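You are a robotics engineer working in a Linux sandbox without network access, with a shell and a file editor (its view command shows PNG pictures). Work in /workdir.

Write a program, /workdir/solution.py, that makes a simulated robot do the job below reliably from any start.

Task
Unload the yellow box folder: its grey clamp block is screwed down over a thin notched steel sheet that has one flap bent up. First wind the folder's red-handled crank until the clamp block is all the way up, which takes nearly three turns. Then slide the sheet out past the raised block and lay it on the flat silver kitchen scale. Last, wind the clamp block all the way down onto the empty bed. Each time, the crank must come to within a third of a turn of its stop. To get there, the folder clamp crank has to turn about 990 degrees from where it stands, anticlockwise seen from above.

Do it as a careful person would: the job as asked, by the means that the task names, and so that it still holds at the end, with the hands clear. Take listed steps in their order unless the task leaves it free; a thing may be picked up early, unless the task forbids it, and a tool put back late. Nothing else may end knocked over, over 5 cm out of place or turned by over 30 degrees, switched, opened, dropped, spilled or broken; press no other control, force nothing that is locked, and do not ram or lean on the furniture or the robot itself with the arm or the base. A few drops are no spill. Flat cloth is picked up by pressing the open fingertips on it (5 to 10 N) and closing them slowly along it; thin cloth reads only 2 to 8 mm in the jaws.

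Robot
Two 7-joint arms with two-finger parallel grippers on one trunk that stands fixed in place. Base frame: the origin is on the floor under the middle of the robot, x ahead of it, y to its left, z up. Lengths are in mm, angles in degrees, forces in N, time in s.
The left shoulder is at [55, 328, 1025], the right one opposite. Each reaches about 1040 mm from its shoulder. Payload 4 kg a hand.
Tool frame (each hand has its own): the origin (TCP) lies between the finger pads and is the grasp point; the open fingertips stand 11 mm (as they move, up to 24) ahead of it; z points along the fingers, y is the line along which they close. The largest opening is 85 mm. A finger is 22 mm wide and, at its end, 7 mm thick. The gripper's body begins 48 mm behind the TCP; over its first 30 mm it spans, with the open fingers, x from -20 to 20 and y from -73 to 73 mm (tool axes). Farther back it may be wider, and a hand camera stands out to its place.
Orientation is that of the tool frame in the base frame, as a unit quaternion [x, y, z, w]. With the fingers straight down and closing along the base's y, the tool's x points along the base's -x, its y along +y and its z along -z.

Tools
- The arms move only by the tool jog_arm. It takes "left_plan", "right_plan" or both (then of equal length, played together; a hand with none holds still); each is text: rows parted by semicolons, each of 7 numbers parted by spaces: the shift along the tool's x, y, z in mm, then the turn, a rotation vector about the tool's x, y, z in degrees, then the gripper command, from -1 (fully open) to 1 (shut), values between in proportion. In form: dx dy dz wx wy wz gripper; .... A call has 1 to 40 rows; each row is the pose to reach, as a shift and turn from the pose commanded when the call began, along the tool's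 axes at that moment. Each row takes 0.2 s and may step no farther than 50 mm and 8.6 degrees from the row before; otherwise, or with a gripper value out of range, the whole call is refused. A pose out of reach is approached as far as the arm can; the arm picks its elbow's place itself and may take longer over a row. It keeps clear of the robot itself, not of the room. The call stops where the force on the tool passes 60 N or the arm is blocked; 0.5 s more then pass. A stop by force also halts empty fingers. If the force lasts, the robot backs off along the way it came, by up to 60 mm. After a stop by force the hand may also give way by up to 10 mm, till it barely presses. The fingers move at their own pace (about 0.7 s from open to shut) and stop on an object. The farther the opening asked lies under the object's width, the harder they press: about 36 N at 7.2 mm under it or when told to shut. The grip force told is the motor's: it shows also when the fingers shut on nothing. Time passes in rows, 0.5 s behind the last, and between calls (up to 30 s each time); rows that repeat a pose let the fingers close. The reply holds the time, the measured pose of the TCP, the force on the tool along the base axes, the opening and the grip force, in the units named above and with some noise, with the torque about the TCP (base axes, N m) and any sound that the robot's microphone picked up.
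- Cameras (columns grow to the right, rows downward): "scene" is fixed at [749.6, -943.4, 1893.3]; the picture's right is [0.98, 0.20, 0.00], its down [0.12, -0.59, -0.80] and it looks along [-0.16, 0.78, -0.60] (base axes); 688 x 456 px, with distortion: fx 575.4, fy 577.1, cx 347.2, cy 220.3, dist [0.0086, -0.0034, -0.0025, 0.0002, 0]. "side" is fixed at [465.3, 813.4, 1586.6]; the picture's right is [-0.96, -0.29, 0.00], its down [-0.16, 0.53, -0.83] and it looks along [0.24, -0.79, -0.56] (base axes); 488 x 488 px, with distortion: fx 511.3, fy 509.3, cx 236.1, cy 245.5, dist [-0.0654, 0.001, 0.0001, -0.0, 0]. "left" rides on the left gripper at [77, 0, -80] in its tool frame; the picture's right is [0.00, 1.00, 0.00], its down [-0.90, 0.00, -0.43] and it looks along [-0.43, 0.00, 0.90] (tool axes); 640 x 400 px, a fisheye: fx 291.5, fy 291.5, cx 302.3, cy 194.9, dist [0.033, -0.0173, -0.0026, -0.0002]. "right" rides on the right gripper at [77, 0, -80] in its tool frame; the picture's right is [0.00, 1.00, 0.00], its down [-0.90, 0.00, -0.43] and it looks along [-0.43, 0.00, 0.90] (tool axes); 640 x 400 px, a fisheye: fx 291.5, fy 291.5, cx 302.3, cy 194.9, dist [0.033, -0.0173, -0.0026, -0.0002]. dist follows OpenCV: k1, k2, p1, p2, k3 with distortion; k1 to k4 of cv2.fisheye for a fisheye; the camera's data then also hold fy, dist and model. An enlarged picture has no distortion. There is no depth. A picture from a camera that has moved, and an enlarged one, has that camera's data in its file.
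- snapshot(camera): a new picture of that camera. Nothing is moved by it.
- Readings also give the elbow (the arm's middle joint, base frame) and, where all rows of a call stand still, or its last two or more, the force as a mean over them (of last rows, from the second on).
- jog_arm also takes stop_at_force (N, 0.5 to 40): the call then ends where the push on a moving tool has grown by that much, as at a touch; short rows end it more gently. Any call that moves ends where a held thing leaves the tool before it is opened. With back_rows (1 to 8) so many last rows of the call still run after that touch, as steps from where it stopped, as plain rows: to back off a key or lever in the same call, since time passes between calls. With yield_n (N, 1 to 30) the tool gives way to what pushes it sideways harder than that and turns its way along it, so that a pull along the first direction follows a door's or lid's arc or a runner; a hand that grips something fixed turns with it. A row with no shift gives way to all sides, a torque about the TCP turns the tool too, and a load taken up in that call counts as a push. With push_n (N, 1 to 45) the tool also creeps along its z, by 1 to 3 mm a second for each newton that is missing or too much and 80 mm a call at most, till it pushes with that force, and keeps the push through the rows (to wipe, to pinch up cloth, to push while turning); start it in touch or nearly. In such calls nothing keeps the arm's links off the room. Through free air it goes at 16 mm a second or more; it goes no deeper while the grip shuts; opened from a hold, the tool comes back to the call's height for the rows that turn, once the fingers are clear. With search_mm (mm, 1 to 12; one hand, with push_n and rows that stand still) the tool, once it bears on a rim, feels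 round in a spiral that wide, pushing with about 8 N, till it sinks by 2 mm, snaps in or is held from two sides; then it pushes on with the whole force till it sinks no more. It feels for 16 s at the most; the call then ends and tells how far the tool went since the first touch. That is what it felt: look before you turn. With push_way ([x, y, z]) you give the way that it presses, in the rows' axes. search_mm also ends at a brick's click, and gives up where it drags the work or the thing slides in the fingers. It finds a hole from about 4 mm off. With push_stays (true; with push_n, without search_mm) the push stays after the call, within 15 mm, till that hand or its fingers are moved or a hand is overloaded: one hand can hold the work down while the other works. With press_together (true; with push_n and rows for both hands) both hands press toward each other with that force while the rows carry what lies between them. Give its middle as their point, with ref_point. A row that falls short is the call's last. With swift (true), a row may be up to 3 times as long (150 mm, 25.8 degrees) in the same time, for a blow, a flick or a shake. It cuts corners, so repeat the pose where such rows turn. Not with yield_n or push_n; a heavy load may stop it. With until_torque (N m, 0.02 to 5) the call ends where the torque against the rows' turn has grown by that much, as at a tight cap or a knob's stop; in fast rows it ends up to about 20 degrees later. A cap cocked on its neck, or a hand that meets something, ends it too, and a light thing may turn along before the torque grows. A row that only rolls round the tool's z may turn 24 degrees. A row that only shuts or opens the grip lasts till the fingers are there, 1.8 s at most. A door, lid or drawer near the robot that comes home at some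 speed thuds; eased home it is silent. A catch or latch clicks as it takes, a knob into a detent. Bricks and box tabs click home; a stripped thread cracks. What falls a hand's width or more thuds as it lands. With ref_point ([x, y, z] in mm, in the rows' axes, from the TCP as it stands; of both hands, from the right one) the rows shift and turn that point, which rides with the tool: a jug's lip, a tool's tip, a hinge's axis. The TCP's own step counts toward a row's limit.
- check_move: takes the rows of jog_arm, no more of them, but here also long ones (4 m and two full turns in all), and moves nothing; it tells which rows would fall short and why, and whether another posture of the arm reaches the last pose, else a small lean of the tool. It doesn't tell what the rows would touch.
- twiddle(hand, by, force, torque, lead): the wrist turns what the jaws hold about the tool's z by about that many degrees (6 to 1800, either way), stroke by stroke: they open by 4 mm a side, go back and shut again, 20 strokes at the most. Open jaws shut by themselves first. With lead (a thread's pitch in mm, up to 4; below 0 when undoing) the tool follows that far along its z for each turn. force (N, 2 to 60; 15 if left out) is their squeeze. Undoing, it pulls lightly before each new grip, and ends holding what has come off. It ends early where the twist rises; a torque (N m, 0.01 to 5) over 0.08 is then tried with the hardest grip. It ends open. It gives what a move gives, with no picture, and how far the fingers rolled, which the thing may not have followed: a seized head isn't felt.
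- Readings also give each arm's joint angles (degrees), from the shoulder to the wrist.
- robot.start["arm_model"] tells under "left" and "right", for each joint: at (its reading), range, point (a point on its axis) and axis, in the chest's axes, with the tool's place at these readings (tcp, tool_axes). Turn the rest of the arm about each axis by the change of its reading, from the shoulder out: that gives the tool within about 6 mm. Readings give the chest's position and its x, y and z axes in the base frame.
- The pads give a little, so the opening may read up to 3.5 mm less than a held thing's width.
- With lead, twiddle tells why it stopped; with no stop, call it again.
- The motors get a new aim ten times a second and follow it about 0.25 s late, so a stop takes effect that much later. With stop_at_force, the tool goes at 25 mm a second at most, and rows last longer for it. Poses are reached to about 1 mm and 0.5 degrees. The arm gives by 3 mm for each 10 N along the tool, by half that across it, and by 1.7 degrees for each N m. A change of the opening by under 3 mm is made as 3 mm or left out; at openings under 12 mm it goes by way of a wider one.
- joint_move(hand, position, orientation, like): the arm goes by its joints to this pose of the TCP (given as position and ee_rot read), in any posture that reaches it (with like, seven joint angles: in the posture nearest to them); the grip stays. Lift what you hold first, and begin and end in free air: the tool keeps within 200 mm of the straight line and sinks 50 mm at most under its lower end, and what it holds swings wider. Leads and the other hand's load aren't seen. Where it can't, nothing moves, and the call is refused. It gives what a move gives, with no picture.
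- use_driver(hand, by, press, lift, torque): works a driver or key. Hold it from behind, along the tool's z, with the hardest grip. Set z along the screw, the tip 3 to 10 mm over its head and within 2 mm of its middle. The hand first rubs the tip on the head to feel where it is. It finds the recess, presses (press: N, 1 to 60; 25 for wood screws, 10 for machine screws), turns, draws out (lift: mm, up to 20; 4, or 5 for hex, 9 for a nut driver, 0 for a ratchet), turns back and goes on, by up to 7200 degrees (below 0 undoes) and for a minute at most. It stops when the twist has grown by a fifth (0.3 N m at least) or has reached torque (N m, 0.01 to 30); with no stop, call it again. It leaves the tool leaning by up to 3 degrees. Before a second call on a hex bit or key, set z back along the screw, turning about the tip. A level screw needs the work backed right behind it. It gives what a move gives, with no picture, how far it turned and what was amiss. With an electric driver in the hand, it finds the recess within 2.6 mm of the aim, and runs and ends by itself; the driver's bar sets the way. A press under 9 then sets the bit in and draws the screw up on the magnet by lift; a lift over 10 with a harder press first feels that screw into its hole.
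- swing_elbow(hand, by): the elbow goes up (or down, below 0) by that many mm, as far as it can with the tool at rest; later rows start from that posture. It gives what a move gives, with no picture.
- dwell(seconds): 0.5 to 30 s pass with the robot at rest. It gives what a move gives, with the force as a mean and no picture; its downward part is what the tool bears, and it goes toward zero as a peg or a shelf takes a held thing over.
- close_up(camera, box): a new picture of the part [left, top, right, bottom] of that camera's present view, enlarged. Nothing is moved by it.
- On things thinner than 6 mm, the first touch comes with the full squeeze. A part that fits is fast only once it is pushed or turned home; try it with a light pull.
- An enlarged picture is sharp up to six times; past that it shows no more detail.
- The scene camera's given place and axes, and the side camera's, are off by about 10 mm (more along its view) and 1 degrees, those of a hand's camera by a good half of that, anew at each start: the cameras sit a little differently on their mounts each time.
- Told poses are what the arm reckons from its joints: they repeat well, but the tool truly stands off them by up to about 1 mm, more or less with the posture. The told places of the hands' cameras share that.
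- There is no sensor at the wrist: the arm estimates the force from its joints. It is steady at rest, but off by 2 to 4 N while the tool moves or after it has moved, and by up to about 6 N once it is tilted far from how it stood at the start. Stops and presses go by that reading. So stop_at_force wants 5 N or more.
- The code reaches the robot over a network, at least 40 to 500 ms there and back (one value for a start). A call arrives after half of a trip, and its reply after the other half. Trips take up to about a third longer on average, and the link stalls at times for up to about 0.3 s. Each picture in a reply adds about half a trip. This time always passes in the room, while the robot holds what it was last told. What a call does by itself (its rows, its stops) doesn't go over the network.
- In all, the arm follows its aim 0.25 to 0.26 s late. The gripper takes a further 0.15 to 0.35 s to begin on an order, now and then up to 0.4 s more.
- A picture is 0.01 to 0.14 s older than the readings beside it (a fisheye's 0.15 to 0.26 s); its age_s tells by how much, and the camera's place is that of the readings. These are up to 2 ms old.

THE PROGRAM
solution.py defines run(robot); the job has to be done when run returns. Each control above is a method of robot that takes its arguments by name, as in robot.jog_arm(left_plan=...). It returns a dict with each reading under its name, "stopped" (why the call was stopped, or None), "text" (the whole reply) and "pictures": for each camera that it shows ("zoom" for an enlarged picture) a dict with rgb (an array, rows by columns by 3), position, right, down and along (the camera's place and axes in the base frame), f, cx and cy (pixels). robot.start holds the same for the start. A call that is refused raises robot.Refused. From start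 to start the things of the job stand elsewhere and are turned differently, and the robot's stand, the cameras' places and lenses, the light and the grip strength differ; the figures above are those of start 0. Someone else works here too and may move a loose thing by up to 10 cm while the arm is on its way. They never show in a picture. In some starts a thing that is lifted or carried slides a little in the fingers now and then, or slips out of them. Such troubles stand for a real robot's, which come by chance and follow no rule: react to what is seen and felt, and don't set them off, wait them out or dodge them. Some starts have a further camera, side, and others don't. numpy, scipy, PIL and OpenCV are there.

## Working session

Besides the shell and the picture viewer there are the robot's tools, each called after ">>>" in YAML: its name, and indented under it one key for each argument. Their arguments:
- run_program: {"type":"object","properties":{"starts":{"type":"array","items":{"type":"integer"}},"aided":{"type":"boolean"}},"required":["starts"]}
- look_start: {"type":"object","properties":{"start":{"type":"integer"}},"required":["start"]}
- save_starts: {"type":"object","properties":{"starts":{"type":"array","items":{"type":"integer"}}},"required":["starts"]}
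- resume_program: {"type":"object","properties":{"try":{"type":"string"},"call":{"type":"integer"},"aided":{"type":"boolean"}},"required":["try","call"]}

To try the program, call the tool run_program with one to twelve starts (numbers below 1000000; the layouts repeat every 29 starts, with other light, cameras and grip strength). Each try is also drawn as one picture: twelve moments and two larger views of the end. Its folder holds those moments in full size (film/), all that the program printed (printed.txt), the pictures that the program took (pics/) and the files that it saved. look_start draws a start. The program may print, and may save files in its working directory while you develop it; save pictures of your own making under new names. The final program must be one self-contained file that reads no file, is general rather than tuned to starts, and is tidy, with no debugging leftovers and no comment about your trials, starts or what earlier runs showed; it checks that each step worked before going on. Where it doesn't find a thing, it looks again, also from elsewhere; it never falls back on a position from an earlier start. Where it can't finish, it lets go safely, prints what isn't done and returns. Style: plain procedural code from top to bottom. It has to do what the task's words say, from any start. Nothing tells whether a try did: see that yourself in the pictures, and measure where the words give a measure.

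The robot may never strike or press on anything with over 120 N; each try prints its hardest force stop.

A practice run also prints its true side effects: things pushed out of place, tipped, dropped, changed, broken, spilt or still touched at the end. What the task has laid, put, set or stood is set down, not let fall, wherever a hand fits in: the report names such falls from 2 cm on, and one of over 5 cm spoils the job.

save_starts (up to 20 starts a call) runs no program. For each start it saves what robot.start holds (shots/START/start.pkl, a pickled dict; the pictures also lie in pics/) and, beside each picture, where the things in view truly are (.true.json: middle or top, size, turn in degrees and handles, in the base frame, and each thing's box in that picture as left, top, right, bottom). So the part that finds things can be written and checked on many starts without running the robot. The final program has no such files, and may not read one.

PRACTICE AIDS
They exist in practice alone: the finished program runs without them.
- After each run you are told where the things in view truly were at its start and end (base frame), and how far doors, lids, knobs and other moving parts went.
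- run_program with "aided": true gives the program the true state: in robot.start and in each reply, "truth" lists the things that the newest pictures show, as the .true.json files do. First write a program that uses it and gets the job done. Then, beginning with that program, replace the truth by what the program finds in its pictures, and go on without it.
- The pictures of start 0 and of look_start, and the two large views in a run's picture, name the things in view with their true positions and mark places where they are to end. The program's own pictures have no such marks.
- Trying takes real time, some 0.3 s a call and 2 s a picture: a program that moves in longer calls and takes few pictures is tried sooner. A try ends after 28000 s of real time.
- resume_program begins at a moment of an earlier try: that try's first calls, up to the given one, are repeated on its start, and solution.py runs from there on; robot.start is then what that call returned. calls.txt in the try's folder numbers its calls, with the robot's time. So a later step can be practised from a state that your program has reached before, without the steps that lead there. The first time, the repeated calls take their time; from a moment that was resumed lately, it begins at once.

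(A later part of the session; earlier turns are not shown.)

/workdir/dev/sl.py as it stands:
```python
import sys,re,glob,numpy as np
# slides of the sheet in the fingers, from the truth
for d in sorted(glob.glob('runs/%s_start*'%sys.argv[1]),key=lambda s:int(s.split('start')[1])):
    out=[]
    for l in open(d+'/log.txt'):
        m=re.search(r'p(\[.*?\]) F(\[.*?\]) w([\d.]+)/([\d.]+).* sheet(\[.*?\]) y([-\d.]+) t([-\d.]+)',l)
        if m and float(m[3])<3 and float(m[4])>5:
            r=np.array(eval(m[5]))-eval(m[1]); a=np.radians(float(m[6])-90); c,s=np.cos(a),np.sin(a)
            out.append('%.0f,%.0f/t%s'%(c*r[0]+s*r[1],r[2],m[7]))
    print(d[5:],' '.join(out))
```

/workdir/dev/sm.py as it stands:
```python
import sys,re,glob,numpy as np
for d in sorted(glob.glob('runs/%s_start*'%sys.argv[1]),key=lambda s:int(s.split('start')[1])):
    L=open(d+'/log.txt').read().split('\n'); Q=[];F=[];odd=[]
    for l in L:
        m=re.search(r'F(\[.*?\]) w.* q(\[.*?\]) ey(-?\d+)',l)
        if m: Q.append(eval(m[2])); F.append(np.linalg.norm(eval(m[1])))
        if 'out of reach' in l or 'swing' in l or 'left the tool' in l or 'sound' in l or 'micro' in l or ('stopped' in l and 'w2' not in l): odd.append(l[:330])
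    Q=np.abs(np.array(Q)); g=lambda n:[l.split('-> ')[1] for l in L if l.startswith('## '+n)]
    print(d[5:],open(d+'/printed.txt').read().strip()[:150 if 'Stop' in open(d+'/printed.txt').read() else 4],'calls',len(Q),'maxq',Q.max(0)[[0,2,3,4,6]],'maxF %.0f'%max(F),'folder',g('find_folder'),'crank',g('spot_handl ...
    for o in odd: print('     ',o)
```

>>> run_program:
  starts: [404,406,409,410,412,415,416,418,419,421,422,423]
  aided: true

```text
start 404: the program ran to its end; ended at 199 s after 81 calls; force stops 0; side effects: none; picture: runs/015_start404/film.png
truly, at the start (base frame, mm): folder clamp crank middle [769.0, 230.0, 1141.0], turned to 90.0 degrees (shut 0.0, open 1080.0); notched steel blank middle [680.0, 230.0, 961.0], turned 90.0 degrees; kitchen scale middle [710.0, -230.0, 869.0], turned 0.0 degrees; long flap middle [602.0, 230.0, 961.0], turned to 0.0 degrees (shut 0.0, open 90.0); folder apron lever middle [590.0, 230.0, 942.0], turned to -0.0 degrees (shut 0.0, open 93.0); end flap middle [680.0, 320.0, 984.0], turned to 90.0 degrees (shut 0.0, open 90.0); folder clamp finger middle [728.0, 230.0, 989.0], slid to 2.0 (shut 0.0, open 24.0); end flap middle [680.0, 117.0, 961.0], turned to 1.0 degrees (shut 0.0, open 90.0); long flap middle [759.0, 230.0, 962.0], turned to 3.2 degrees (shut 0.0, open 90.0)
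truly, at the end (base frame, mm): folder clamp crank middle [732.0, 193.0, 1139.0], turned to 0.0 degrees (shut 0.0, open 1080.0); notched steel blank middle [691.0, -219.0, 878.0], turned 55.0 degrees; kitchen scale middle [710.0, -230.0, 869.0], turned 0.0 degrees; end flap middle [626.0, -312.0, 879.0], turned to 1.0 degrees (shut 0.0, open 90.0); long flap middle [627.0, -174.0, 878.0], turned to -0.0 degrees (shut 0.0, open 90.0); folder apron lever middle [590.0, 230.0, 942.0], turned to -0.0 degrees (shut 0.0, open 93.0); folder clamp finger middle [728.0, 230.0, 987.0], slid to -0.0 (shut 0.0, open 24.0)
truly, parts that move: folder clamp crank turns from 0 (shut) to 1080 (open) degrees: 90 at the start, -0 to 1080 on the way, 0 at the end; long flap turns from 0 (shut) to 90 (open) degrees: 0 at the start, 0 to 0 on the way, -0 at the end; folder apron lever turns from 0 (shut) to 93 (open) degrees: -0 at the start, -0 to -0 on the way, -0 at the end; end flap turns from 0 (shut) to 90 (open) degrees: 90 at the start, 90 to 90 on the way, 90 at the end; folder clamp finger slides from 0 (shut) to 24 (open) mm: 2 at the start, -0 to 24 on the way, -0 at the end; end flap turns from 0 (shut) to 90 (open) degrees: 1 at the start, 1 to 1 on the way, 1 at the end; long flap turns from 0 (shut) to 90 (open) degrees: 3.2 at the start, 3.2 to 3.2 on the way, 3.2 at the end; end flap turns from 0 (shut) to 90 (open) degrees: 90 at the start, 1 to 90 on the way, 1 at the end
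Done: the sheet lies on the scale and the clamp block is down on the empty bed.

start 406: the program ran to its end; ended at 195 s after 81 calls; force stops 0; side effects: none; picture: runs/015_start406/film.png
truly, at the start (base frame, mm): folder clamp crank middle [769.0, 330.0, 1141.0], turned to 90.0 degrees (shut 0.0, open 1080.0); notched steel blank middle [680.0, 330.0, 961.0], turned 90.0 degrees; kitchen scale middle [710.0, -130.0, 869.0], turned 0.0 degrees; long flap middle [602.0, 330.0, 961.0], turned to 0.0 degrees (shut 0.0, open 90.0); folder apron lever middle [590.0, 330.0, 942.0], turned to -0.0 degrees (shut 0.0, open 93.0); end flap middle [680.0, 420.0, 984.0], turned to 90.0 degrees (shut 0.0, open 90.0); end flap middle [680.0, 217.0, 961.0], turned to 1.0 degrees (shut 0.0, open 90.0); folder clamp finger middle [728.0, 330.0, 989.0], slid to 2.0 (shut 0.0, open 24.0); long flap middle [759.0, 330.0, 962.0], turned to 3.2 degrees (shut 0.0, open 90.0)
truly, at the end (base frame, mm): folder clamp crank middle [732.0, 293.0, 1139.0], turned to 0.0 degrees (shut 0.0, open 1080.0); notched steel blank middle [688.0, -120.0, 879.0], turned 56.0 degrees; kitchen scale middle [710.0, -130.0, 869.0], turned 0.0 degrees; end flap middle [624.0, -214.0, 879.0], turned to 1.0 degrees (shut 0.0, open 90.0); folder apron lever middle [590.0, 330.0, 942.0], turned to -0.0 degrees (shut 0.0, open 93.0); folder clamp finger middle [728.0, 330.0, 987.0], slid to -0.0 (shut 0.0, open 24.0); long flap middle [623.0, -76.0, 878.0], turned to -0.0 degrees (shut 0.0, open 90.0)
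truly, parts that move: folder clamp crank turns from 0 (shut) to 1080 (open) degrees: 90 at the start, -0 to 1080 on the way, 0 at the end; long flap turns from 0 (shut) to 90 (open) degrees: 0 at the start, 0 to 0 on the way, 0 at the end; folder apron lever turns from 0 (shut) to 93 (open) degrees: -0 at the start, -0 to -0 on the way, -0 at the end; end flap turns from 0 (shut) to 90 (open) degrees: 90 at the start, 90 to 90 on the way, 90 at the end; end flap turns from 0 (shut) to 90 (open) degrees: 1 at the start, 1 to 1 on the way, 1 at the end; folder clamp finger slides from 0 (shut) to 24 (open) mm: 2 at the start, -0 to 24 on the way, -0 at the end; long flap turns from 0 (shut) to 90 (open) degrees: 3.2 at the start, 3.2 to 3.2 on the way, 3.2 at the end; long flap turns from 0 (shut) to 90 (open) degrees: 0 at the start, 0 to 0 on the way, -0 at the end
Done: the sheet lies on the scale and the clamp block is down on the empty bed.

start 409: the program ran to its end; ended at 172 s after 81 calls; force stops 0; side effects: none; picture: runs/015_start409/film.png
truly, at the start (base frame, mm): folder clamp crank middle [869.0, 130.0, 1141.0], turned to 90.0 degrees (shut 0.0, open 1080.0); notched steel blank middle [780.0, 130.0, 961.0], turned 90.0 degrees; kitchen scale middle [810.0, -330.0, 869.0], turned 0.0 degrees; folder apron lever middle [690.0, 130.0, 942.0], turned to -0.0 degrees (shut 0.0, open 93.0); long flap middle [702.0, 130.0, 961.0], turned to 0.0 degrees (shut 0.0, open 90.0); end flap middle [780.0, 220.0, 984.0], turned to 90.0 degrees (shut 0.0, open 90.0)
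truly, at the end (base frame, mm): folder clamp crank middle [832.0, 93.0, 1139.0], turned to 0.1 degrees (shut 0.0, open 1080.0); notched steel blank middle [791.0, -317.0, 878.0], turned 55.0 degrees; kitchen scale middle [810.0, -330.0, 869.0], turned 0.0 degrees; folder apron lever middle [690.0, 130.0, 942.0], turned to -0.0 degrees (shut 0.0, open 93.0); folder clamp finger middle [828.0, 130.0, 987.0], slid to 0.0 (shut 0.0, open 24.0); long flap middle [726.0, -272.0, 878.0], turned to -0.0 degrees (shut 0.0, open 90.0); end flap middle [725.0, -410.0, 879.0], turned to 1.0 degrees (shut 0.0, open 90.0)
truly, parts that move: folder clamp crank turns from 0 (shut) to 1080 (open) degrees: 90 at the start, 0.1 to 1079.8 on the way, 0.1 at the end; folder apron lever turns from 0 (shut) to 93 (open) degrees: -0 at the start, -0 to -0 on the way, -0 at the end; long flap turns from 0 (shut) to 90 (open) degrees: 0 at the start, 0 to 0 on the way, -0 at the end; end flap turns from 0 (shut) to 90 (open) degrees: 90 at the start, 1 to 90 on the way, 1 at the end; long flap turns from 0 (shut) to 90 (open) degrees: 0 at the start, 0 to 0 on the way, -0 at the end; end flap turns from 0 (shut) to 90 (open) degrees: 1 at the start, 1 to 1 on the way, 1 at the end; folder clamp finger slides from 0 (shut) to 24 (open) mm: 2 at the start, 0 to 24 on the way, 0 at the end; end flap turns from 0 (shut) to 90 (open) degrees: 90 at the start, 90 to 90 on the way, 90 at the end
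Done: the sheet lies on the scale and the clamp block is down on the empty bed.

start 410: the program ran to its end; ended at 204 s after 81 calls; force stops 0; side effects: none; picture: runs/015_start410/film.png
truly, at the start (base frame, mm): folder clamp crank middle [719.0, 230.0, 1141.0], turned to 90.0 degrees (shut 0.0, open 1080.0); notched steel blank middle [630.0, 230.0, 961.0], turned 90.0 degrees; kitchen scale middle [660.0, -230.0, 869.0], turned 0.0 degrees; long flap middle [552.0, 230.0, 961.0], turned to 0.0 degrees (shut 0.0, open 90.0); folder apron lever middle [540.0, 230.0, 942.0], turned to -0.0 degrees (shut 0.0, open 93.0); end flap middle [630.0, 320.0, 984.0], turned to 90.0 degrees (shut 0.0, open 90.0); folder clamp finger middle [678.0, 230.0, 989.0], slid to 2.0 (shut 0.0, open 24.0); end flap middle [630.0, 117.0, 961.0], turned to 1.0 degrees (shut 0.0, open 90.0); long flap middle [709.0, 230.0, 962.0], turned to 3.2 degrees (shut 0.0, open 90.0); kitchen scale tare button middle [715.0, -316.0, 879.0], slid to -0.0 (shut 0.0, open 2.0)
truly, at the end (base frame, mm): folder clamp crank middle [682.0, 193.0, 1139.0], turned to 0.0 degrees (shut 0.0, open 1080.0); notched steel blank middle [639.0, -217.0, 878.0], turned 56.0 degrees; kitchen scale middle [660.0, -230.0, 869.0], turned 0.0 degrees; end flap middle [576.0, -311.0, 879.0], turned to 1.0 degrees (shut 0.0, open 90.0); long flap middle [574.0, -173.0, 878.0], turned to -0.0 degrees (shut 0.0, open 90.0); folder apron lever middle [540.0, 230.0, 942.0], turned to -0.0 degrees (shut 0.0, open 93.0); folder clamp finger middle [678.0, 230.0, 987.0], slid to -0.0 (shut 0.0, open 24.0); long flap middle [704.0, -261.0, 880.0], turned to 3.2 degrees (shut 0.0,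 open 90.0); kitchen scale tare button middle [715.0, -316.0, 879.0], slid to -0.0 (shut 0.0, open 2.0); end flap middle [689.0, -142.0, 902.0], turned to 89.8 degrees (shut 0.0, open 90.0)
truly, parts that move: folder clamp crank turns from 0 (shut) to 1080 (open) degrees: 90 at the start, -0 to 1080 on the way, 0 at the end; long flap turns from 0 (shut) to 90 (open) degrees: 0 at the start, 0 to 0 on the way, -0 at the end; folder apron lever turns from 0 (shut) to 93 (open) degrees: -0 at the start, -0 to -0 on the way, -0 at the end; end flap turns from 0 (shut) to 90 (open) degrees: 90 at the start, 90 to 90 on the way, 90 at the end; folder clamp finger slides from 0 (shut) to 24 (open) mm: 2 at the start, -0 to 24 on the way, -0 at the end; end flap turns from 0 (shut) to 90 (open) degrees: 1 at the start, 1 to 1 on the way, 1 at the end; long flap turns from 0 (shut) to 90 (open) degrees: 3.2 at the start, 3.2 to 3.2 on the way, 3.2 at the end; kitchen scale tare button slides from 0 (shut) to 2 (open) mm: -0 at the start, -0 to -0 on the way, -0 at the end
Done: the sheet lies on the scale and the clamp block is down on the empty bed.

start 412: the program ran to its end; ended at 142 s after 50 calls; force stops 0; side effects: blank on the floor; picture: runs/015_start412/film.png
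truly, at the start (base frame, mm): folder clamp crank middle [819.0, 230.0, 1141.0], turned to 90.0 degrees (shut 0.0, open 1080.0); notched steel blank middle [730.0, 230.0, 961.0], turned 90.0 degrees; kitchen scale middle [760.0, -230.0, 869.0], turned 0.0 degrees; long flap middle [652.0, 230.0, 961.0], turned to 0.0 degrees (shut 0.0, open 90.0); folder apron lever middle [640.0, 230.0, 942.0], turned to -0.0 degrees (shut 0.0, open 93.0); end flap middle [730.0, 320.0, 984.0], turned to 90.0 degrees (shut 0.0, open 90.0); folder clamp finger middle [778.0, 230.0, 989.0], slid to 2.0 (shut 0.0, open 24.0); end flap middle [730.0, 117.0, 961.0], turned to 1.0 degrees (shut 0.0, open 90.0); long flap middle [809.0, 230.0, 962.0], turned to 3.2 degrees (shut 0.0, open 90.0)
truly, at the end (base frame, mm): folder clamp crank middle [782.0, 193.0, 1163.0], turned to 1080.0 degrees (shut 0.0, open 1080.0); notched steel blank middle [167.0, -310.0, 1.0], turned 171.0 degrees; kitchen scale middle [760.0, -230.0, 869.0], turned 0.0 degrees; folder apron lever middle [640.0, 230.0, 942.0], turned to -0.0 degrees (shut 0.0, open 93.0); folder clamp finger middle [778.0, 230.0, 1011.0], slid to 24.0 (shut 0.0, open 24.0)
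truly, parts that move: folder clamp crank turns from 0 (shut) to 1080 (open) degrees: 90 at the start, 88.4 to 1080 on the way, 1080 at the end; long flap turns from 0 (shut) to 90 (open) degrees: 0 at the start, 0 to 0 on the way, -0 at the end; folder apron lever turns from 0 (shut) to 93 (open) degrees: -0 at the start, -0 to -0 on the way, -0 at the end; end flap turns from 0 (shut) to 90 (open) degrees: 90 at the start, 90 to 90 on the way, 90 at the end; folder clamp finger slides from 0 (shut) to 24 (open) mm: 2 at the start, 2 to 24 on the way, 24 at the end; end flap turns from 0 (shut) to 90 (open) degrees: 1 at the start, 1 to 1 on the way, 1 at the end; long flap turns from 0 (shut) to 90 (open) degrees: 3.2 at the start, 3.2 to 3.2 on the way, 3.2 at the end; long flap turns from 0 (shut) to 90 (open) degrees: 0 at the start, 0 to 0 on the way, 0 at the end
Stopped, as the arm cannot bring the sheet to [598. -81. 999.]. Not done: lay the sheet on the scale, wind the clamp block down.

start 415: the program ran to its end; ended at 203 s after 81 calls; force stops 0; side effects: none; picture: runs/015_start415/film.png
truly, at the start (base frame, mm): folder clamp crank middle [819.0, 230.0, 1141.0], turned to 90.0 degrees (shut 0.0, open 1080.0); notched steel blank middle [730.0, 230.0, 961.0], turned 90.0 degrees; kitchen scale middle [760.0, -230.0, 869.0], turned 0.0 degrees; long flap middle [652.0, 230.0, 961.0], turned to 0.0 degrees (shut 0.0, open 90.0); folder apron lever middle [640.0, 230.0, 942.0], turned to -0.0 degrees (shut 0.0, open 93.0); end flap middle [730.0, 320.0, 984.0], turned to 90.0 degrees (shut 0.0, open 90.0); folder clamp finger middle [778.0, 230.0, 989.0], slid to 2.0 (shut 0.0, open 24.0)
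truly, at the end (base frame, mm): folder clamp crank middle [782.0, 193.0, 1139.0], turned to 0.0 degrees (shut 0.0, open 1080.0); notched steel blank middle [737.0, -218.0, 878.0], turned 55.0 degrees; kitchen scale middle [760.0, -230.0, 869.0], turned 0.0 degrees; end flap middle [672.0, -311.0, 879.0], turned to 1.0 degrees (shut 0.0, open 90.0); folder apron lever middle [640.0, 230.0, 942.0], turned to -0.0 degrees (shut 0.0, open 93.0); folder clamp finger middle [778.0, 230.0, 987.0], slid to 0.0 (shut 0.0, open 24.0); long flap middle [672.0, -173.0, 878.0], turned to -0.0 degrees (shut 0.0, open 90.0)
truly, parts that move: folder clamp crank turns from 0 (shut) to 1080 (open) degrees: 90 at the start, -0 to 1080 on the way, 0 at the end; long flap turns from 0 (shut) to 90 (open) degrees: 0 at the start, 0 to 0 on the way, -0 at the end; folder apron lever turns from 0 (shut) to 93 (open) degrees: -0 at the start, -0 to -0 on the way, -0 at the end; end flap turns from 0 (shut) to 90 (open) degrees: 90 at the start, 1 to 90 on the way, 1 at the end; folder clamp finger slides from 0 (shut) to 24 (open) mm: 2 at the start, -0 to 24 on the way, 0 at the end; long flap turns from 0 (shut) to 90 (open) degrees: 0 at the start, 0 to 0 on the way, -0 at the end; end flap turns from 0 (shut) to 90 (open) degrees: 1 at the start, 1 to 1 on the way, 1 at the end; end flap turns from 0 (shut) to 90 (open) degrees: 90 at the start, 90 to 90 on the way, 90 at the end
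Done: the sheet lies on the scale and the clamp block is down on the empty bed.

start 416: the program ran to its end; ended at 190 s after 81 calls; force stops 0; side effects: none; picture: runs/015_start416/film.png
truly, at the start (base frame, mm): folder clamp crank middle [719.0, 230.0, 1141.0], turned to 90.0 degrees (shut 0.0, open 1080.0); notched steel blank middle [630.0, 230.0, 961.0], turned 90.0 degrees; kitchen scale middle [660.0, -230.0, 869.0], turned 0.0 degrees; end flap middle [630.0, 320.0, 984.0], turned to 90.0 degrees (shut 0.0, open 90.0); long flap middle [552.0, 230.0, 961.0], turned to 0.0 degrees (shut 0.0, open 90.0); folder apron lever middle [540.0, 230.0, 942.0], turned to -0.0 degrees (shut 0.0, open 93.0); folder clamp finger middle [678.0, 230.0, 989.0], slid to 2.0 (shut 0.0, open 24.0); long flap middle [709.0, 230.0, 962.0], turned to 3.2 degrees (shut 0.0, open 90.0); end flap middle [630.0, 117.0, 961.0], turned to 1.0 degrees (shut 0.0, open 90.0); kitchen scale tare button middle [715.0, -316.0, 879.0], slid to -0.0 (shut 0.0, open 2.0)
truly, at the end (base frame, mm): folder clamp crank middle [682.0, 193.0, 1139.0], turned to 0.0 degrees (shut 0.0, open 1080.0); notched steel blank middle [642.0, -219.0, 879.0], turned 55.0 degrees; kitchen scale middle [660.0, -230.0, 869.0], turned 0.0 degrees; end flap middle [577.0, -312.0, 879.0], turned to 1.0 degrees (shut 0.0, open 90.0); long flap middle [578.0, -174.0, 878.0], turned to -0.0 degrees (shut 0.0, open 90.0); folder apron lever middle [540.0, 230.0, 942.0], turned to -0.0 degrees (shut 0.0, open 93.0); folder clamp finger middle [678.0, 230.0, 987.0], slid to -0.0 (shut 0.0, open 24.0); long flap middle [706.0, -264.0, 880.0], turned to 3.2 degrees (shut 0.0,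 open 90.0); kitchen scale tare button middle [715.0, -316.0, 879.0], slid to -0.0 (shut 0.0, open 2.0); end flap middle [694.0, -145.0, 902.0], turned to 89.8 degrees (shut 0.0, open 90.0)
truly, parts that move: folder clamp crank turns from 0 (shut) to 1080 (open) degrees: 90 at the start, -0 to 1080 on the way, 0 at the end; end flap turns from 0 (shut) to 90 (open) degrees: 90 at the start, 90 to 90 on the way, 90 at the end; long flap turns from 0 (shut) to 90 (open) degrees: 0 at the start, 0 to 0 on the way, -0 at the end; folder apron lever turns from 0 (shut) to 93 (open) degrees: -0 at the start, -0 to -0 on the way, -0 at the end; folder clamp finger slides from 0 (shut) to 24 (open) mm: 2 at the start, -0 to 24 on the way, -0 at the end; long flap turns from 0 (shut) to 90 (open) degrees: 3.2 at the start, 3.2 to 3.2 on the way, 3.2 at the end; end flap turns from 0 (shut) to 90 (open) degrees: 1 at the start, 1 to 1 on the way, 1 at the end; kitchen scale tare button slides from 0 (shut) to 2 (open) mm: -0 at the start, -0 to -0 on the way, -0 at the end
Done: the sheet lies on the scale and the clamp block is down on the empty bed.

start 418: the program ran to its end; ended at 194 s after 81 calls; force stops 0; side effects: none; picture: runs/015_start418/film.png
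truly, at the start (base frame, mm): folder clamp crank middle [719.0, 130.0, 1141.0], turned to 90.0 degrees (shut 0.0, open 1080.0); notched steel blank middle [630.0, 130.0, 961.0], turned 90.0 degrees; kitchen scale middle [660.0, -330.0, 869.0], turned 0.0 degrees; end flap middle [630.0, 220.0, 984.0], turned to 90.0 degrees (shut 0.0, open 90.0); long flap middle [552.0, 130.0, 961.0], turned to 0.0 degrees (shut 0.0, open 90.0); folder apron lever middle [540.0, 130.0, 942.0], turned to -0.0 degrees (shut 0.0, open 93.0); folder clamp finger middle [678.0, 130.0, 989.0], slid to 2.0 (shut 0.0, open 24.0); long flap middle [709.0, 130.0, 962.0], turned to 3.2 degrees (shut 0.0, open 90.0); kitchen scale tare button middle [715.0, -416.0, 879.0], slid to -0.0 (shut 0.0, open 2.0); end flap middle [630.0, 17.0, 961.0], turned to 1.0 degrees (shut 0.0, open 90.0)
truly, at the end (base frame, mm): folder clamp crank middle [682.0, 93.0, 1139.0], turned to 0.0 degrees (shut 0.0, open 1080.0); notched steel blank middle [643.0, -321.0, 878.0], turned 55.0 degrees; kitchen scale middle [660.0, -330.0, 869.0], turned 0.0 degrees; long flap middle [579.0, -276.0, 878.0], turned to -0.0 degrees (shut 0.0, open 90.0); end flap middle [578.0, -414.0, 879.0], turned to 1.0 degrees (shut 0.0, open 90.0); end flap middle [695.0, -247.0, 902.0], turned to 89.8 degrees (shut 0.0, open 90.0); folder apron lever middle [540.0, 130.0, 942.0], turned to -0.0 degrees (shut 0.0, open 93.0); folder clamp finger middle [678.0, 130.0, 987.0], slid to 0.0 (shut 0.0, open 24.0); long flap middle [707.0, -366.0, 880.0], turned to 3.2 degrees (shut 0.0, open 90.0); kitchen scale tare button middle [715.0, -416.0, 879.0], slid to -0.0 (shut 0.0, open 2.0)
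truly, parts that move: folder clamp crank turns from 0 (shut) to 1080 (open) degrees: 90 at the start, 0 to 1080 on the way, 0 at the end; end flap turns from 0 (shut) to 90 (open) degrees: 90 at the start, 90 to 90 on the way, 90 at the end; long flap turns from 0 (shut) to 90 (open) degrees: 0 at the start, 0 to 0 on the way, -0 at the end; folder apron lever turns from 0 (shut) to 93 (open) degrees: -0 at the start, -0 to -0 on the way, -0 at the end; folder clamp finger slides from 0 (shut) to 24 (open) mm: 2 at the start, -0 to 24 on the way, 0 at the end; long flap turns from 0 (shut) to 90 (open) degrees: 3.2 at the start, 3.2 to 3.2 on the way, 3.2 at the end; kitchen scale tare button slides from 0 (shut) to 2 (open) mm: -0 at the start, -0 to -0 on the way, -0 at the end; end flap turns from 0 (shut) to 90 (open) degrees: 1 at the start, 1 to 1 on the way, 1 at the end
Done: the sheet lies on the scale and the clamp block is down on the empty bed.

start 419: the program ran to its end; ended at 223 s after 81 calls; force stops 0; side effects: none; picture: runs/015_start419/film.png
truly, at the start (base frame, mm): folder clamp crank middle [719.0, 330.0, 1141.0], turned to 90.0 degrees (shut 0.0, open 1080.0); notched steel blank middle [630.0, 330.0, 961.0], turned 90.0 degrees; kitchen scale middle [660.0, -130.0, 869.0], turned 0.0 degrees; long flap middle [552.0, 330.0, 961.0], turned to 0.0 degrees (shut 0.0, open 90.0); folder apron lever middle [540.0, 330.0, 942.0], turned to -0.0 degrees (shut 0.0, open 93.0); end flap middle [630.0, 420.0, 984.0], turned to 90.0 degrees (shut 0.0, open 90.0); end flap middle [630.0, 217.0, 961.0], turned to 1.0 degrees (shut 0.0, open 90.0); folder clamp finger middle [678.0, 330.0, 989.0], slid to 2.0 (shut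 0.0, open 24.0); long flap middle [709.0, 330.0, 962.0], turned to 3.2 degrees (shut 0.0, open 90.0); batch card middle [610.0, -590.0, 860.0], turned -90.0 degrees; kitchen scale tare button middle [715.0, -216.0, 879.0], slid to -0.0 (shut 0.0, open 2.0)
truly, at the end (base frame, mm): folder clamp crank middle [682.0, 293.0, 1139.0], turned to 0.0 degrees (shut 0.0, open 1080.0); notched steel blank middle [639.0, -120.0, 878.0], turned 55.0 degrees; kitchen scale middle [660.0, -130.0, 869.0], turned 0.0 degrees; end flap middle [574.0, -213.0, 879.0], turned to 1.0 degrees (shut 0.0, open 90.0); folder apron lever middle [540.0, 330.0, 942.0], turned to -0.0 degrees (shut 0.0, open 93.0); folder clamp finger middle [678.0, 330.0, 987.0], slid to -0.0 (shut 0.0, open 24.0); long flap middle [574.0, -75.0, 878.0], turned to -0.0 degrees (shut 0.0, open 90.0); batch card middle [610.0, -590.0, 860.0], turned -90.0 degrees; kitchen scale tare button middle [715.0, -216.0, 879.0], slid to -0.0 (shut 0.0, open 2.0); long flap middle [703.0, -164.0, 880.0], turned to 3.2 degrees (shut 0.0, open 90.0)
truly, parts that move: folder clamp crank turns from 0 (shut) to 1080 (open) degrees: 90 at the start, -0 to 1080 on the way, 0 at the end; long flap turns from 0 (shut) to 90 (open) degrees: 0 at the start, 0 to 0 on the way, -0 at the end; folder apron lever turns from 0 (shut) to 93 (open) degrees: -0 at the start, -0 to -0 on the way, -0 at the end; end flap turns from 0 (shut) to 90 (open) degrees: 90 at the start, 90 to 90 on the way, 90 at the end; end flap turns from 0 (shut) to 90 (open) degrees: 1 at the start, 1 to 1 on the way, 1 at the end; folder clamp finger slides from 0 (shut) to 24 (open) mm: 2 at the start, -0 to 24 on the way, -0 at the end; long flap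 turns from 0 (shut) to 90 (open) degrees: 3.2 at the start, 3.2 to 3.2 on the way, 3.2 at the end; kitchen scale tare button slides from 0 (shut) to 2 (open) mm: -0 at the start, -0 to -0 on the way, -0 at the end
Done: the sheet lies on the scale and the clamp block is down on the empty bed.

start 421: the program ran to its end; ended at 191 s after 81 calls; force stops 0; side effects: none; picture: runs/015_start421/film.png
truly, at the start (base frame, mm): folder clamp crank middle [719.0, 330.0, 1141.0], turned to 90.0 degrees (shut 0.0, open 1080.0); notched steel blank middle [630.0, 330.0, 961.0], turned 90.0 degrees; kitchen scale middle [660.0, -130.0, 869.0], turned 0.0 degrees; long flap middle [552.0, 330.0, 961.0], turned to 0.0 degrees (shut 0.0, open 90.0); folder apron lever middle [540.0, 330.0, 942.0], turned to -0.0 degrees (shut 0.0, open 93.0); end flap middle [630.0, 420.0, 984.0], turned to 90.0 degrees (shut 0.0, open 90.0); end flap middle [630.0, 217.0, 961.0], turned to 1.0 degrees (shut 0.0, open 90.0); folder clamp finger middle [678.0, 330.0, 989.0], slid to 2.0 (shut 0.0, open 24.0); long flap middle [709.0, 330.0, 962.0], turned to 3.2 degrees (shut 0.0, open 90.0); batch card middle [610.0, -590.0, 860.0], turned -90.0 degrees; kitchen scale tare button middle [715.0, -216.0, 879.0], slid to -0.0 (shut 0.0, open 2.0)
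truly, at the end (base frame, mm): folder clamp crank middle [682.0, 293.0, 1139.0], turned to -0.0 degrees (shut 0.0, open 1080.0); notched steel blank middle [640.0, -119.0, 878.0], turned 55.0 degrees; kitchen scale middle [660.0, -130.0, 869.0], turned 0.0 degrees; end flap middle [575.0, -213.0, 879.0], turned to 1.0 degrees (shut 0.0, open 90.0); folder apron lever middle [540.0, 330.0, 942.0], turned to -0.0 degrees (shut 0.0, open 93.0); folder clamp finger middle [678.0, 330.0, 987.0], slid to -0.0 (shut 0.0, open 24.0); long flap middle [575.0, -75.0, 878.0], turned to -0.0 degrees (shut 0.0, open 90.0); batch card middle [610.0, -590.0, 860.0], turned -90.0 degrees; kitchen scale tare button middle [715.0, -216.0, 879.0], slid to -0.0 (shut 0.0, open 2.0); long flap middle [704.0, -164.0, 880.0], turned to 3.2 degrees (shut 0.0, open 90.0)
truly, parts that move: folder clamp crank turns from 0 (shut) to 1080 (open) degrees: 90 at the start, 0 to 1080 on the way, -0 at the end; long flap turns from 0 (shut) to 90 (open) degrees: 0 at the start, 0 to 0 on the way, -0 at the end; folder apron lever turns from 0 (shut) to 93 (open) degrees: -0 at the start, -0 to -0 on the way, -0 at the end; end flap turns from 0 (shut) to 90 (open) degrees: 90 at the start, 90 to 90 on the way, 90 at the end; end flap turns from 0 (shut) to 90 (open) degrees: 1 at the start, 1 to 1 on the way, 1 at the end; folder clamp finger slides from 0 (shut) to 24 (open) mm: 2 at the start, -0 to 24 on the way, -0 at the end; long flap turns from 0 (shut) to 90 (open) degrees: 3.2 at the start, 3.2 to 3.2 on the way, 3.2 at the end; kitchen scale tare button slides from 0 (shut) to 2 (open) mm: -0 at the start, -0 to -0 on the way, -0 at the end
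Done: the sheet lies on the scale and the clamp block is down on the empty bed.

start 422: the program ran to its end; ended at 212 s after 81 calls; force stops 0; side effects: none; picture: runs/015_start422/film.png
truly, at the start (base frame, mm): folder clamp crank middle [769.0, 180.0, 1141.0], turned to 90.0 degrees (shut 0.0, open 1080.0); notched steel blank middle [680.0, 180.0, 961.0], turned 90.0 degrees; kitchen scale middle [710.0, -280.0, 869.0], turned 0.0 degrees; long flap middle [602.0, 180.0, 961.0], turned to 0.0 degrees (shut 0.0, open 90.0); folder apron lever middle [590.0, 180.0, 942.0], turned to -0.0 degrees (shut 0.0, open 93.0); end flap middle [680.0, 270.0, 984.0], turned to 90.0 degrees (shut 0.0, open 90.0); folder clamp finger middle [728.0, 180.0, 989.0], slid to 2.0 (shut 0.0, open 24.0); end flap middle [680.0, 67.0, 961.0], turned to 1.0 degrees (shut 0.0, open 90.0); long flap middle [759.0, 180.0, 962.0], turned to 3.2 degrees (shut 0.0, open 90.0)
truly, at the end (base frame, mm): folder clamp crank middle [732.0, 143.0, 1139.0], turned to 0.0 degrees (shut 0.0, open 1080.0); notched steel blank middle [689.0, -268.0, 878.0], turned 56.0 degrees; kitchen scale middle [710.0, -280.0, 869.0], turned 0.0 degrees; end flap middle [625.0, -362.0, 879.0], turned to 1.0 degrees (shut 0.0, open 90.0); long flap middle [624.0, -224.0, 878.0], turned to -0.0 degrees (shut 0.0, open 90.0); folder apron lever middle [590.0, 180.0, 942.0], turned to -0.0 degrees (shut 0.0, open 93.0); folder clamp finger middle [728.0, 180.0, 987.0], slid to -0.0 (shut 0.0, open 24.0)
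truly, parts that move: folder clamp crank turns from 0 (shut) to 1080 (open) degrees: 90 at the start, -0 to 1080 on the way, 0 at the end; long flap turns from 0 (shut) to 90 (open) degrees: 0 at the start, 0 to 0 on the way, -0 at the end; folder apron lever turns from 0 (shut) to 93 (open) degrees: -0 at the start, -0 to -0 on the way, -0 at the end; end flap turns from 0 (shut) to 90 (open) degrees: 90 at the start, 90 to 90 on the way, 90 at the end; folder clamp finger slides from 0 (shut) to 24 (open) mm: 2 at the start, -0 to 24 on the way, -0 at the end; end flap turns from 0 (shut) to 90 (open) degrees: 1 at the start, 1 to 1 on the way, 1 at the end; long flap turns from 0 (shut) to 90 (open) degrees: 3.2 at the start, 3.2 to 3.2 on the way, 3.2 at the end; end flap turns from 0 (shut) to 90 (open) degrees: 90 at the start, 1 to 90 on the way, 1 at the end
Done: the sheet lies on the scale and the clamp block is down on the empty bed.

start 423: the program ran to its end; ended at 233 s after 82 calls; force stops 0; side effects: none; picture: runs/015_start423/film.png
truly, at the start (base frame, mm): folder clamp crank middle [719.0, 230.0, 1141.0], turned to 90.0 degrees (shut 0.0, open 1080.0); notched steel blank middle [630.0, 230.0, 961.0], turned 90.0 degrees; kitchen scale middle [660.0, -230.0, 869.0], turned 0.0 degrees; long flap middle [552.0, 230.0, 961.0], turned to 0.0 degrees (shut 0.0, open 90.0); folder apron lever middle [540.0, 230.0, 942.0], turned to -0.0 degrees (shut 0.0, open 93.0); end flap middle [630.0, 320.0, 984.0], turned to 90.0 degrees (shut 0.0, open 90.0); folder clamp finger middle [678.0, 230.0, 989.0], slid to 2.0 (shut 0.0, open 24.0); end flap middle [630.0, 117.0, 961.0], turned to 1.0 degrees (shut 0.0, open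 90.0); long flap middle [709.0, 230.0, 962.0], turned to 3.2 degrees (shut 0.0, open 90.0); kitchen scale tare button middle [715.0, -316.0, 879.0], slid to -0.0 (shut 0.0, open 2.0)
truly, at the end (base frame, mm): folder clamp crank middle [682.0, 193.0, 1139.0], turned to 0.2 degrees (shut 0.0, open 1080.0); notched steel blank middle [644.0, -217.0, 878.0], turned 55.0 degrees; kitchen scale middle [660.0, -230.0, 869.0], turned 0.0 degrees; end flap middle [579.0, -310.0, 879.0], turned to 1.0 degrees (shut 0.0, open 90.0); long flap middle [579.0, -172.0, 878.0], turned to -0.0 degrees (shut 0.0, open 90.0); folder apron lever middle [540.0, 230.0, 942.0], turned to -0.0 degrees (shut 0.0, open 93.0); folder clamp finger middle [678.0, 230.0, 987.0], slid to 0.0 (shut 0.0, open 24.0); kitchen scale tare button middle [715.0, -316.0, 879.0], slid to -0.0 (shut 0.0, open 2.0); long flap middle [708.0, -261.0, 880.0], turned to 3.2 degrees (shut 0.0, open 90.0); end flap middle [695.0, -143.0, 902.0], turned to 89.7 degrees (shut 0.0, open 90.0)
truly, parts that move: folder clamp crank turns from 0 (shut) to 1080 (open) degrees: 90 at the start, 0 to 1080 on the way, 0.2 at the end; long flap turns from 0 (shut) to 90 (open) degrees: 0 at the start, 0 to 0 on the way, -0 at the end; folder apron lever turns from 0 (shut) to 93 (open) degrees: -0 at the start, -0 to -0 on the way, -0 at the end; end flap turns from 0 (shut) to 90 (open) degrees: 90 at the start, 90 to 90 on the way, 90 at the end; folder clamp finger slides from 0 (shut) to 24 (open) mm: 2 at the start, -0 to 24 on the way, 0 at the end; end flap turns from 0 (shut) to 90 (open) degrees: 1 at the start, 1 to 1 on the way, 1 at the end; long flap turns from 0 (shut) to 90 (open) degrees: 3.2 at the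 start, 3.2 to 3.2 on the way, 3.2 at the end; kitchen scale tare button slides from 0 (shut) to 2 (open) mm: -0 at the start, -0 to -0 on the way, -0 at the end
Done: the sheet lies on the scale and the clamp block is down on the empty bed.
```

```bash
cd /workdir && python dev/sm.py 015 | cut -c1-330; python dev/sl.py 015; tail -22 runs/015_start412/log.txt | cut -c1-420; ls runs/015_start412 runs/015_start412/film
```

```text
015_start404 Done calls 66 maxq [106 145 136 129 164] maxF 14 folder ['P([732.1, 228.3, 960.1] [0.0, 0.0, 0.3])'] crank ['0.17', '991.07', '989.94', '-89.79'] loose ['P([691.8, -219.8, 876.8] [-0.8, 0.2, -34.8])']
015_start406 Done calls 66 maxq [121 149 134 175 176] maxF 12 folder ['P([730.6, 329.5, 960.6] [0.0, 0.0, -0.1])'] crank ['-0.11', '989.99', '989.93', '-89.99'] loose ['P([688.3, -119.9, 876.1] [-0.8, 0.5, -34.8])']
015_start409 Done calls 66 maxq [153 116 124 131 169] maxF 10 folder ['P([836.4, 130.8, 955.3] [0.0, 0.0, -0.3])'] crank ['3.08', '988.89', '988.9', '-90.13'] loose ['P([795.6, -316.3, 871.7] [-0.4, 0.9, -35.6])']
015_start410 Done calls 66 maxq [165 152 144 175 174] maxF 12 folder ['P([680.7, 227.2, 958.5] [0.0, 0.0, 0.1])'] crank ['0.17', '989.62', '989.45', '-90.57'] loose ['P([637.4, -219.3, 875.6] [-1.1, 0.3, -34.0])']
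015_start412 Stopped, as the arm cannot bring the sheet to [598. -81. 999.]. Not done: lay the sheet on the scale, wind the clamp block down. calls 41 maxq [176 146 129 174 166] maxF 17 folder ['P([779.5, 228.8, 961.1] [0.0, 0.0, 0.0])'] crank ['-0.29', '990.05'] loose []
      44 jog_a t129 p[571.6, 37.4, 1028.8] F[2.9, 0.7, -0.4] w0.9/29.8 q[175, -51, 92, 105, 99, 87, -102] ey344  ['left hand out of reach, approached as far as the arm can: row 20 (row 20: joint 1 at its end (1 is at the shoulder); short by 14.0 mm and 0.0 degrees)'] now1080.0 sheet[599.0, -53.0, 997.0] y90.0 t0
      45 swing t131 p[571.5, 37.4, 1029.2] F[2.0, 0.5, -0.9] w0.9/29.9 q[175, -50, 93, 105, 98, 86, -102] ey343  ['left hand out of reach, approached as far as the arm can: row 1'] now1080.0 sheet[599.0, -53.0, 997.0] y90.0 t0
      46 jog_a t132 p[571.6, 37.3, 1029.5] F[1.9, 1.8, -1.0] w0.9/30.2 q[175, -49, 94, 105, 98, 84, -102] ey343  ['left hand out of reach, approached as far as the arm can: row 1 (row 1: joint 1 at its end (1 is at the shoulder); short by 14.0 mm and 0.0 degrees)'] now1080.0 sheet[599.0, -53.0, 998.0] y90.0 t0
      47 swing t133 p[571.7, 37.4, 1029.6] F[2.0, 0.9, -2.4] w0.9/30.1 q[175, -48, 95, 105, 97, 84, -103] ey342  ['left hand out of reach, approached as far as the arm can: row 1'] now1080.0 sheet[599.0, -52.0, 998.0] y90.0 t0
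      48 jog_a t135 p[572.3, 38.4, 1015.0] F[2.4, 0.3, -1.1] w0.9/30.7 q[176, -52, 92, 107, 101, 87, -104] ey344  ['left hand out of reach, approached as far as the arm can: row 4 (row 4: joint 1 at its end (1 is at the shoulder); short by 5.0 mm and 0.0 degrees)'] now1080.0 sheet[599.0, -52.0, 983.0] y90.0 t0
015_start415 Done calls 66 maxq [156 138 127 175 167] maxF 18 folder ['P([778.4, 230.1, 961.3] [0.0, 0.0, 0.1])'] crank ['-0.6', '990.59', '989.98', '-89.26'] loose ['P([735.3, -216.2, 878.6] [-0.6, 0.6, -35.0])']
015_start416 Done calls 66 maxq [164 151 143 128 168] maxF 13 folder ['P([684.2, 230.6, 960.7] [0.0, 0.0, 0.2])'] crank ['0.19', '990.77', '990.52', '-89.63'] loose ['P([646.7, -221.0, 876.8] [-1.2, -0.0, -35.0])']
015_start418 Done calls 66 maxq [ 86 121 138 175 172] maxF 8 folder ['P([680.1, 129.6, 963.5] [0.0, 0.0, -0.1])'] crank ['0.08', '990.95', '990.87', '-88.92'] loose ['P([643.1, -319.2, 882.0] [-0.5, 0.1, -35.3])']
015_start419 Done calls 66 maxq [158 174 141 112 118] maxF 16 folder ['P([680.4, 329.9, 960.1] [0.0, 0.0, 0.0])'] crank ['-0.2', '989.97', '990.14', '-89.74'] loose ['P([638.3, -118.6, 877.5] [-0.9, 0.4, -35.1])']
015_start421 Done calls 66 maxq [157 174 141 114 120] maxF 13 folder ['P([682.8, 329.9, 958.9] [0.0, 0.0, 0.0])'] crank ['0.03', '990.15', '990.22', '-89.84'] loose ['P([641.8, -119.4, 875.0] [-1.0, -0.1, -34.9])']
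015_start422 Done calls 66 maxq [116 109 135 135 156] maxF 11 folder ['P([731.8, 181.0, 961.6] [0.0, 0.0, 0.1])'] crank ['0.21', '990.66', '990.48', '-89.47'] loose ['P([691.3, -266.6, 877.9] [-0.8, 0.4, -34.5])']
015_start423 Done calls 67 maxq [162 174 143 175 175] maxF 17 folder ['P([680.0, 230.3, 960.8] [0.0, 0.0, 0.2])'] crank ['-0.06', '990.9', '990.87', '-88.91'] loose ['P([643.2, -214.2, 879.7] [-0.5, 0.6, -35.0])']
      51 jog_a t144 p[673.5, -126.8, 921.0] F[-0.2, 1.4, -1.8] w1.3/27.2 q[-126, -48, -146, 84, -84, 20, 68] ey65 stopped in row 7 (left hand): the force on the tool changed by as much as was asked; the commanded pose now lies on the row's line, as far along as the tool got  now1080.0 sheet[644.0, -217.0, 881.0] y55.0 t3
015_start404 26,-30/t0 25,-30/t1 26,-30/t1 26,-31/t0 26,-31/t0 27,-31/t0 26,-31/t0 25,-31/t1 26,-31/t1 27,-31/t1
015_start406 26,-31/t0 27,-32/t1 26,-31/t0 26,-32/t0 27,-32/t1 27,-32/t0 27,-33/t1 27,-32/t1 28,-33/t1 27,-32/t1
015_start409 22,-25/t0 23,-26/t1 22,-26/t1 22,-26/t0 23,-26/t1 22,-26/t0 23,-27/t1 23,-25/t0 23,-25/t0 23,-25/t0
015_start410 27,-28/t0 28,-29/t1 29,-32/t3 29,-35/t2 28,-34/t2 28,-35/t3 29,-34/t2 29,-35/t2 28,-36/t1 28,-36/t2
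015_start412 27,-31/t0 27,-32/t1 27,-31/t0 28,-32/t0 27,-32/t0 28,-32/t0 27,-32/t0 27,-32/t0 27,-32/t0
015_start415 28,-31/t0 28,-32/t1 31,-37/t3 31,-36/t4 30,-37/t3 30,-42/t0 29,-43/t1 30,-43/t1 29,-43/t1 30,-44/t1
015_start416 23,-30/t0 24,-30/t0 23,-30/t1 24,-31/t1 25,-30/t0 24,-32/t1 23,-31/t1 24,-32/t1 23,-32/t1 24,-32/t0
015_start418 28,-34/t0 26,-35/t0 27,-35/t0 26,-35/t1 27,-35/t1 28,-35/t1 26,-35/t0 26,-35/t0 27,-36/t1 27,-36/t1
015_start419 27,-32/t0 28,-32/t0 27,-32/t0 26,-32/t0 27,-32/t1 27,-32/t0 26,-33/t1 27,-33/t1 27,-33/t1 27,-33/t1
015_start421 25,-29/t0 26,-30/t0 26,-30/t1 25,-30/t0 25,-29/t0 26,-30/t1 25,-30/t1 26,-30/t0 25,-30/t0 25,-30/t0
015_start422 25,-31/t0 26,-32/t0 25,-32/t0 24,-37/t1 25,-37/t2 25,-38/t2 24,-38/t2 26,-35/t0 26,-37/t0 25,-36/t1
015_start423 28,-31/t0 28,-33/t1 28,-32/t1 27,-32/t0 28,-32/t0 28,-32/t1 28,-32/t0 28,-33/t0 28,-32/t0 28,-40/t3 28,-40/t3
## spot_scale -> P([757.7, -231.0, 879.5] [0.0, 0.0, 0.3])
## find_scale -> P([757.7, -231.0, 879.5] [0.0, 0.0, 0.3])
36 jog_a t106 p[590.4, 248.8, 1083.0] F[1.9, 0.1, -2.6] w85.2/0.1 q[150, -5, 135, 117, 55, 16, -61] ey333   now1080.0 sheet[730.0, 230.0, 960.0] y90.0 t0
37 snapshot now1080.0 sheet[730.0, 230.0, 960.0] y90.0 t0
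-- view 8
## fit -> (P([728.8, 228.6, 960.8] [0.0, 0.0, 0.1]), 0.92, [0.0, 0.0, 0.0, 0.0, 0.0, 0.0])
## find_seated_sheet -> P([728.8, 228.6, 960.8] [0.0, 0.0, 0.1])
## place_on -> P([735.7, -219.0, 879.5] [0.0, 0.0, -35.0])
38 jog_a t109 p[651.1, 318.5, 1039.0] F[0.8, 1.8, -0.8] w30.0/0.1 q[145, -18, 138, 112, 63, 14, -57] ey389   now1080.0 sheet[730.0, 230.0, 960.0] y90.0 t0
39 jog_a t113 p[702.7, 318.0, 992.6] F[1.0, 2.2, 0.3] w30.0/0.1 q[155, -28, 146, 106, 86, 14, -78] ey397   now1080.0 sheet[730.0, 230.0, 960.0] y90.0 t0
40 jog_a t115 p[702.6, 318.7, 991.7] F[1.0, 3.1, 0.8] w0.9/30.8 q[153, -29, 144, 107, 87, 15, -79] ey405   now1080.0 sheet[730.0, 229.0, 961.0] y90.0 t0
## pinch -> True
41 jog_a t116 p[702.6, 320.8, 994.2] F[1.4, 3.8, -3.7] w0.9/29.9 q[151, -29, 141, 106, 87, 17, -77] ey413   now1080.0 sheet[730.0, 231.0, 962.0] y90.0 t1
42 jog_a t122 p[571.2, 321.5, 995.1] F[2.5, 1.2, -3.0] w0.9/30.5 q[131, -15, 124, 129, 115, 13, -110] ey399   now1080.0 sheet[598.0, 231.0, 964.0] y90.0 t0
43 jog_a t124 p[571.5, 317.6, 1030.7] F[0.2, 4.8, -2.8] w0.9/30.0 q[130, -8, 126, 125, 70, 7, -68] ey362   now1080.0 sheet[599.0, 228.0, 999.0] y90.0 t0
44 jog_a t129 p[571.6, 37.4, 1028.8] F[2.9, 0.7, -0.4] w0.9/29.8 q[175, -51, 92, 105, 99, 87, -102] ey344  ['left hand out of reach, approached as far as the arm can: row 20 (row 20: joint 1 at its end (1 is at the shoulder); short by 14.0 mm and 0.0 degrees)'] now1080.0 sheet[599.0, -53.0, 997.0] y90.0 t0
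45 swing t131 p[571.5, 37.4, 1029.2] F[2.0, 0.5, -0.9] w0.9/29.9 q[175, -50, 93, 105, 98, 86, -102] ey343  ['left hand out of reach, approached as far as the arm can: row 1'] now1080.0 sheet[599.0, -53.0, 997.0] y90.0 t0
46 jog_a t132 p[571.6, 37.3, 1029.5] F[1.9, 1.8, -1.0] w0.9/30.2 q[175, -49, 94, 105, 98, 84, -102] ey343  ['left hand out of reach, approached as far as the arm can: row 1 (row 1: joint 1 at its end (1 is at the shoulder); short by 14.0 mm and 0.0 degrees)'] now1080.0 sheet[599.0, -53.0, 998.0] y90.0 t0
47 swing t133 p[571.7, 37.4, 1029.6] F[2.0, 0.9, -2.4] w0.9/30.1 q[175, -48, 95, 105, 97, 84, -103] ey342  ['left hand out of reach, approached as far as the arm can: row 1'] now1080.0 sheet[599.0, -52.0, 998.0] y90.0 t0
48 jog_a t135 p[572.3, 38.4, 1015.0] F[2.4, 0.3, -1.1] w0.9/30.7 q[176, -52, 92, 107, 101, 87, -104] ey344  ['left hand out of reach, approached as far as the arm can: row 4 (row 4: joint 1 at its end (1 is at the shoulder); short by 5.0 mm and 0.0 degrees)'] now1080.0 sheet[599.0, -52.0, 983.0] y90.0 t0
49 jog_a t137 p[572.0, 38.9, 1015.3] F[2.4, 0.4, 1.5] w55.5/0.1 q[175, -52, 92, 107, 101, 87, -104] ey345   now1080.0 sheet[106.0, -319.0, 108.0] y165.0 t53
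50 jog_a t142 p[506.0, 38.0, 1076.7] F[2.2, 1.9, -0.7] w55.5/0.1 q[175, -43, 85, 108, 90, 91, -105] ey343   now1080.0 sheet[167.0, -310.0, 1.0] y171.0 t0
runs/015_start412:
calls.txt
film
film.png
log.txt
pics
printed.txt
solution.py
views.pkl

runs/015_start412/film:
00_0s.png
01_15s.png
02_23s.png
03_47s.png
04_61s.png
05_74s.png
06_80s.png
07_92s.png
08_106s.png
09_122s.png
10_129s.png
11_142s.png
```

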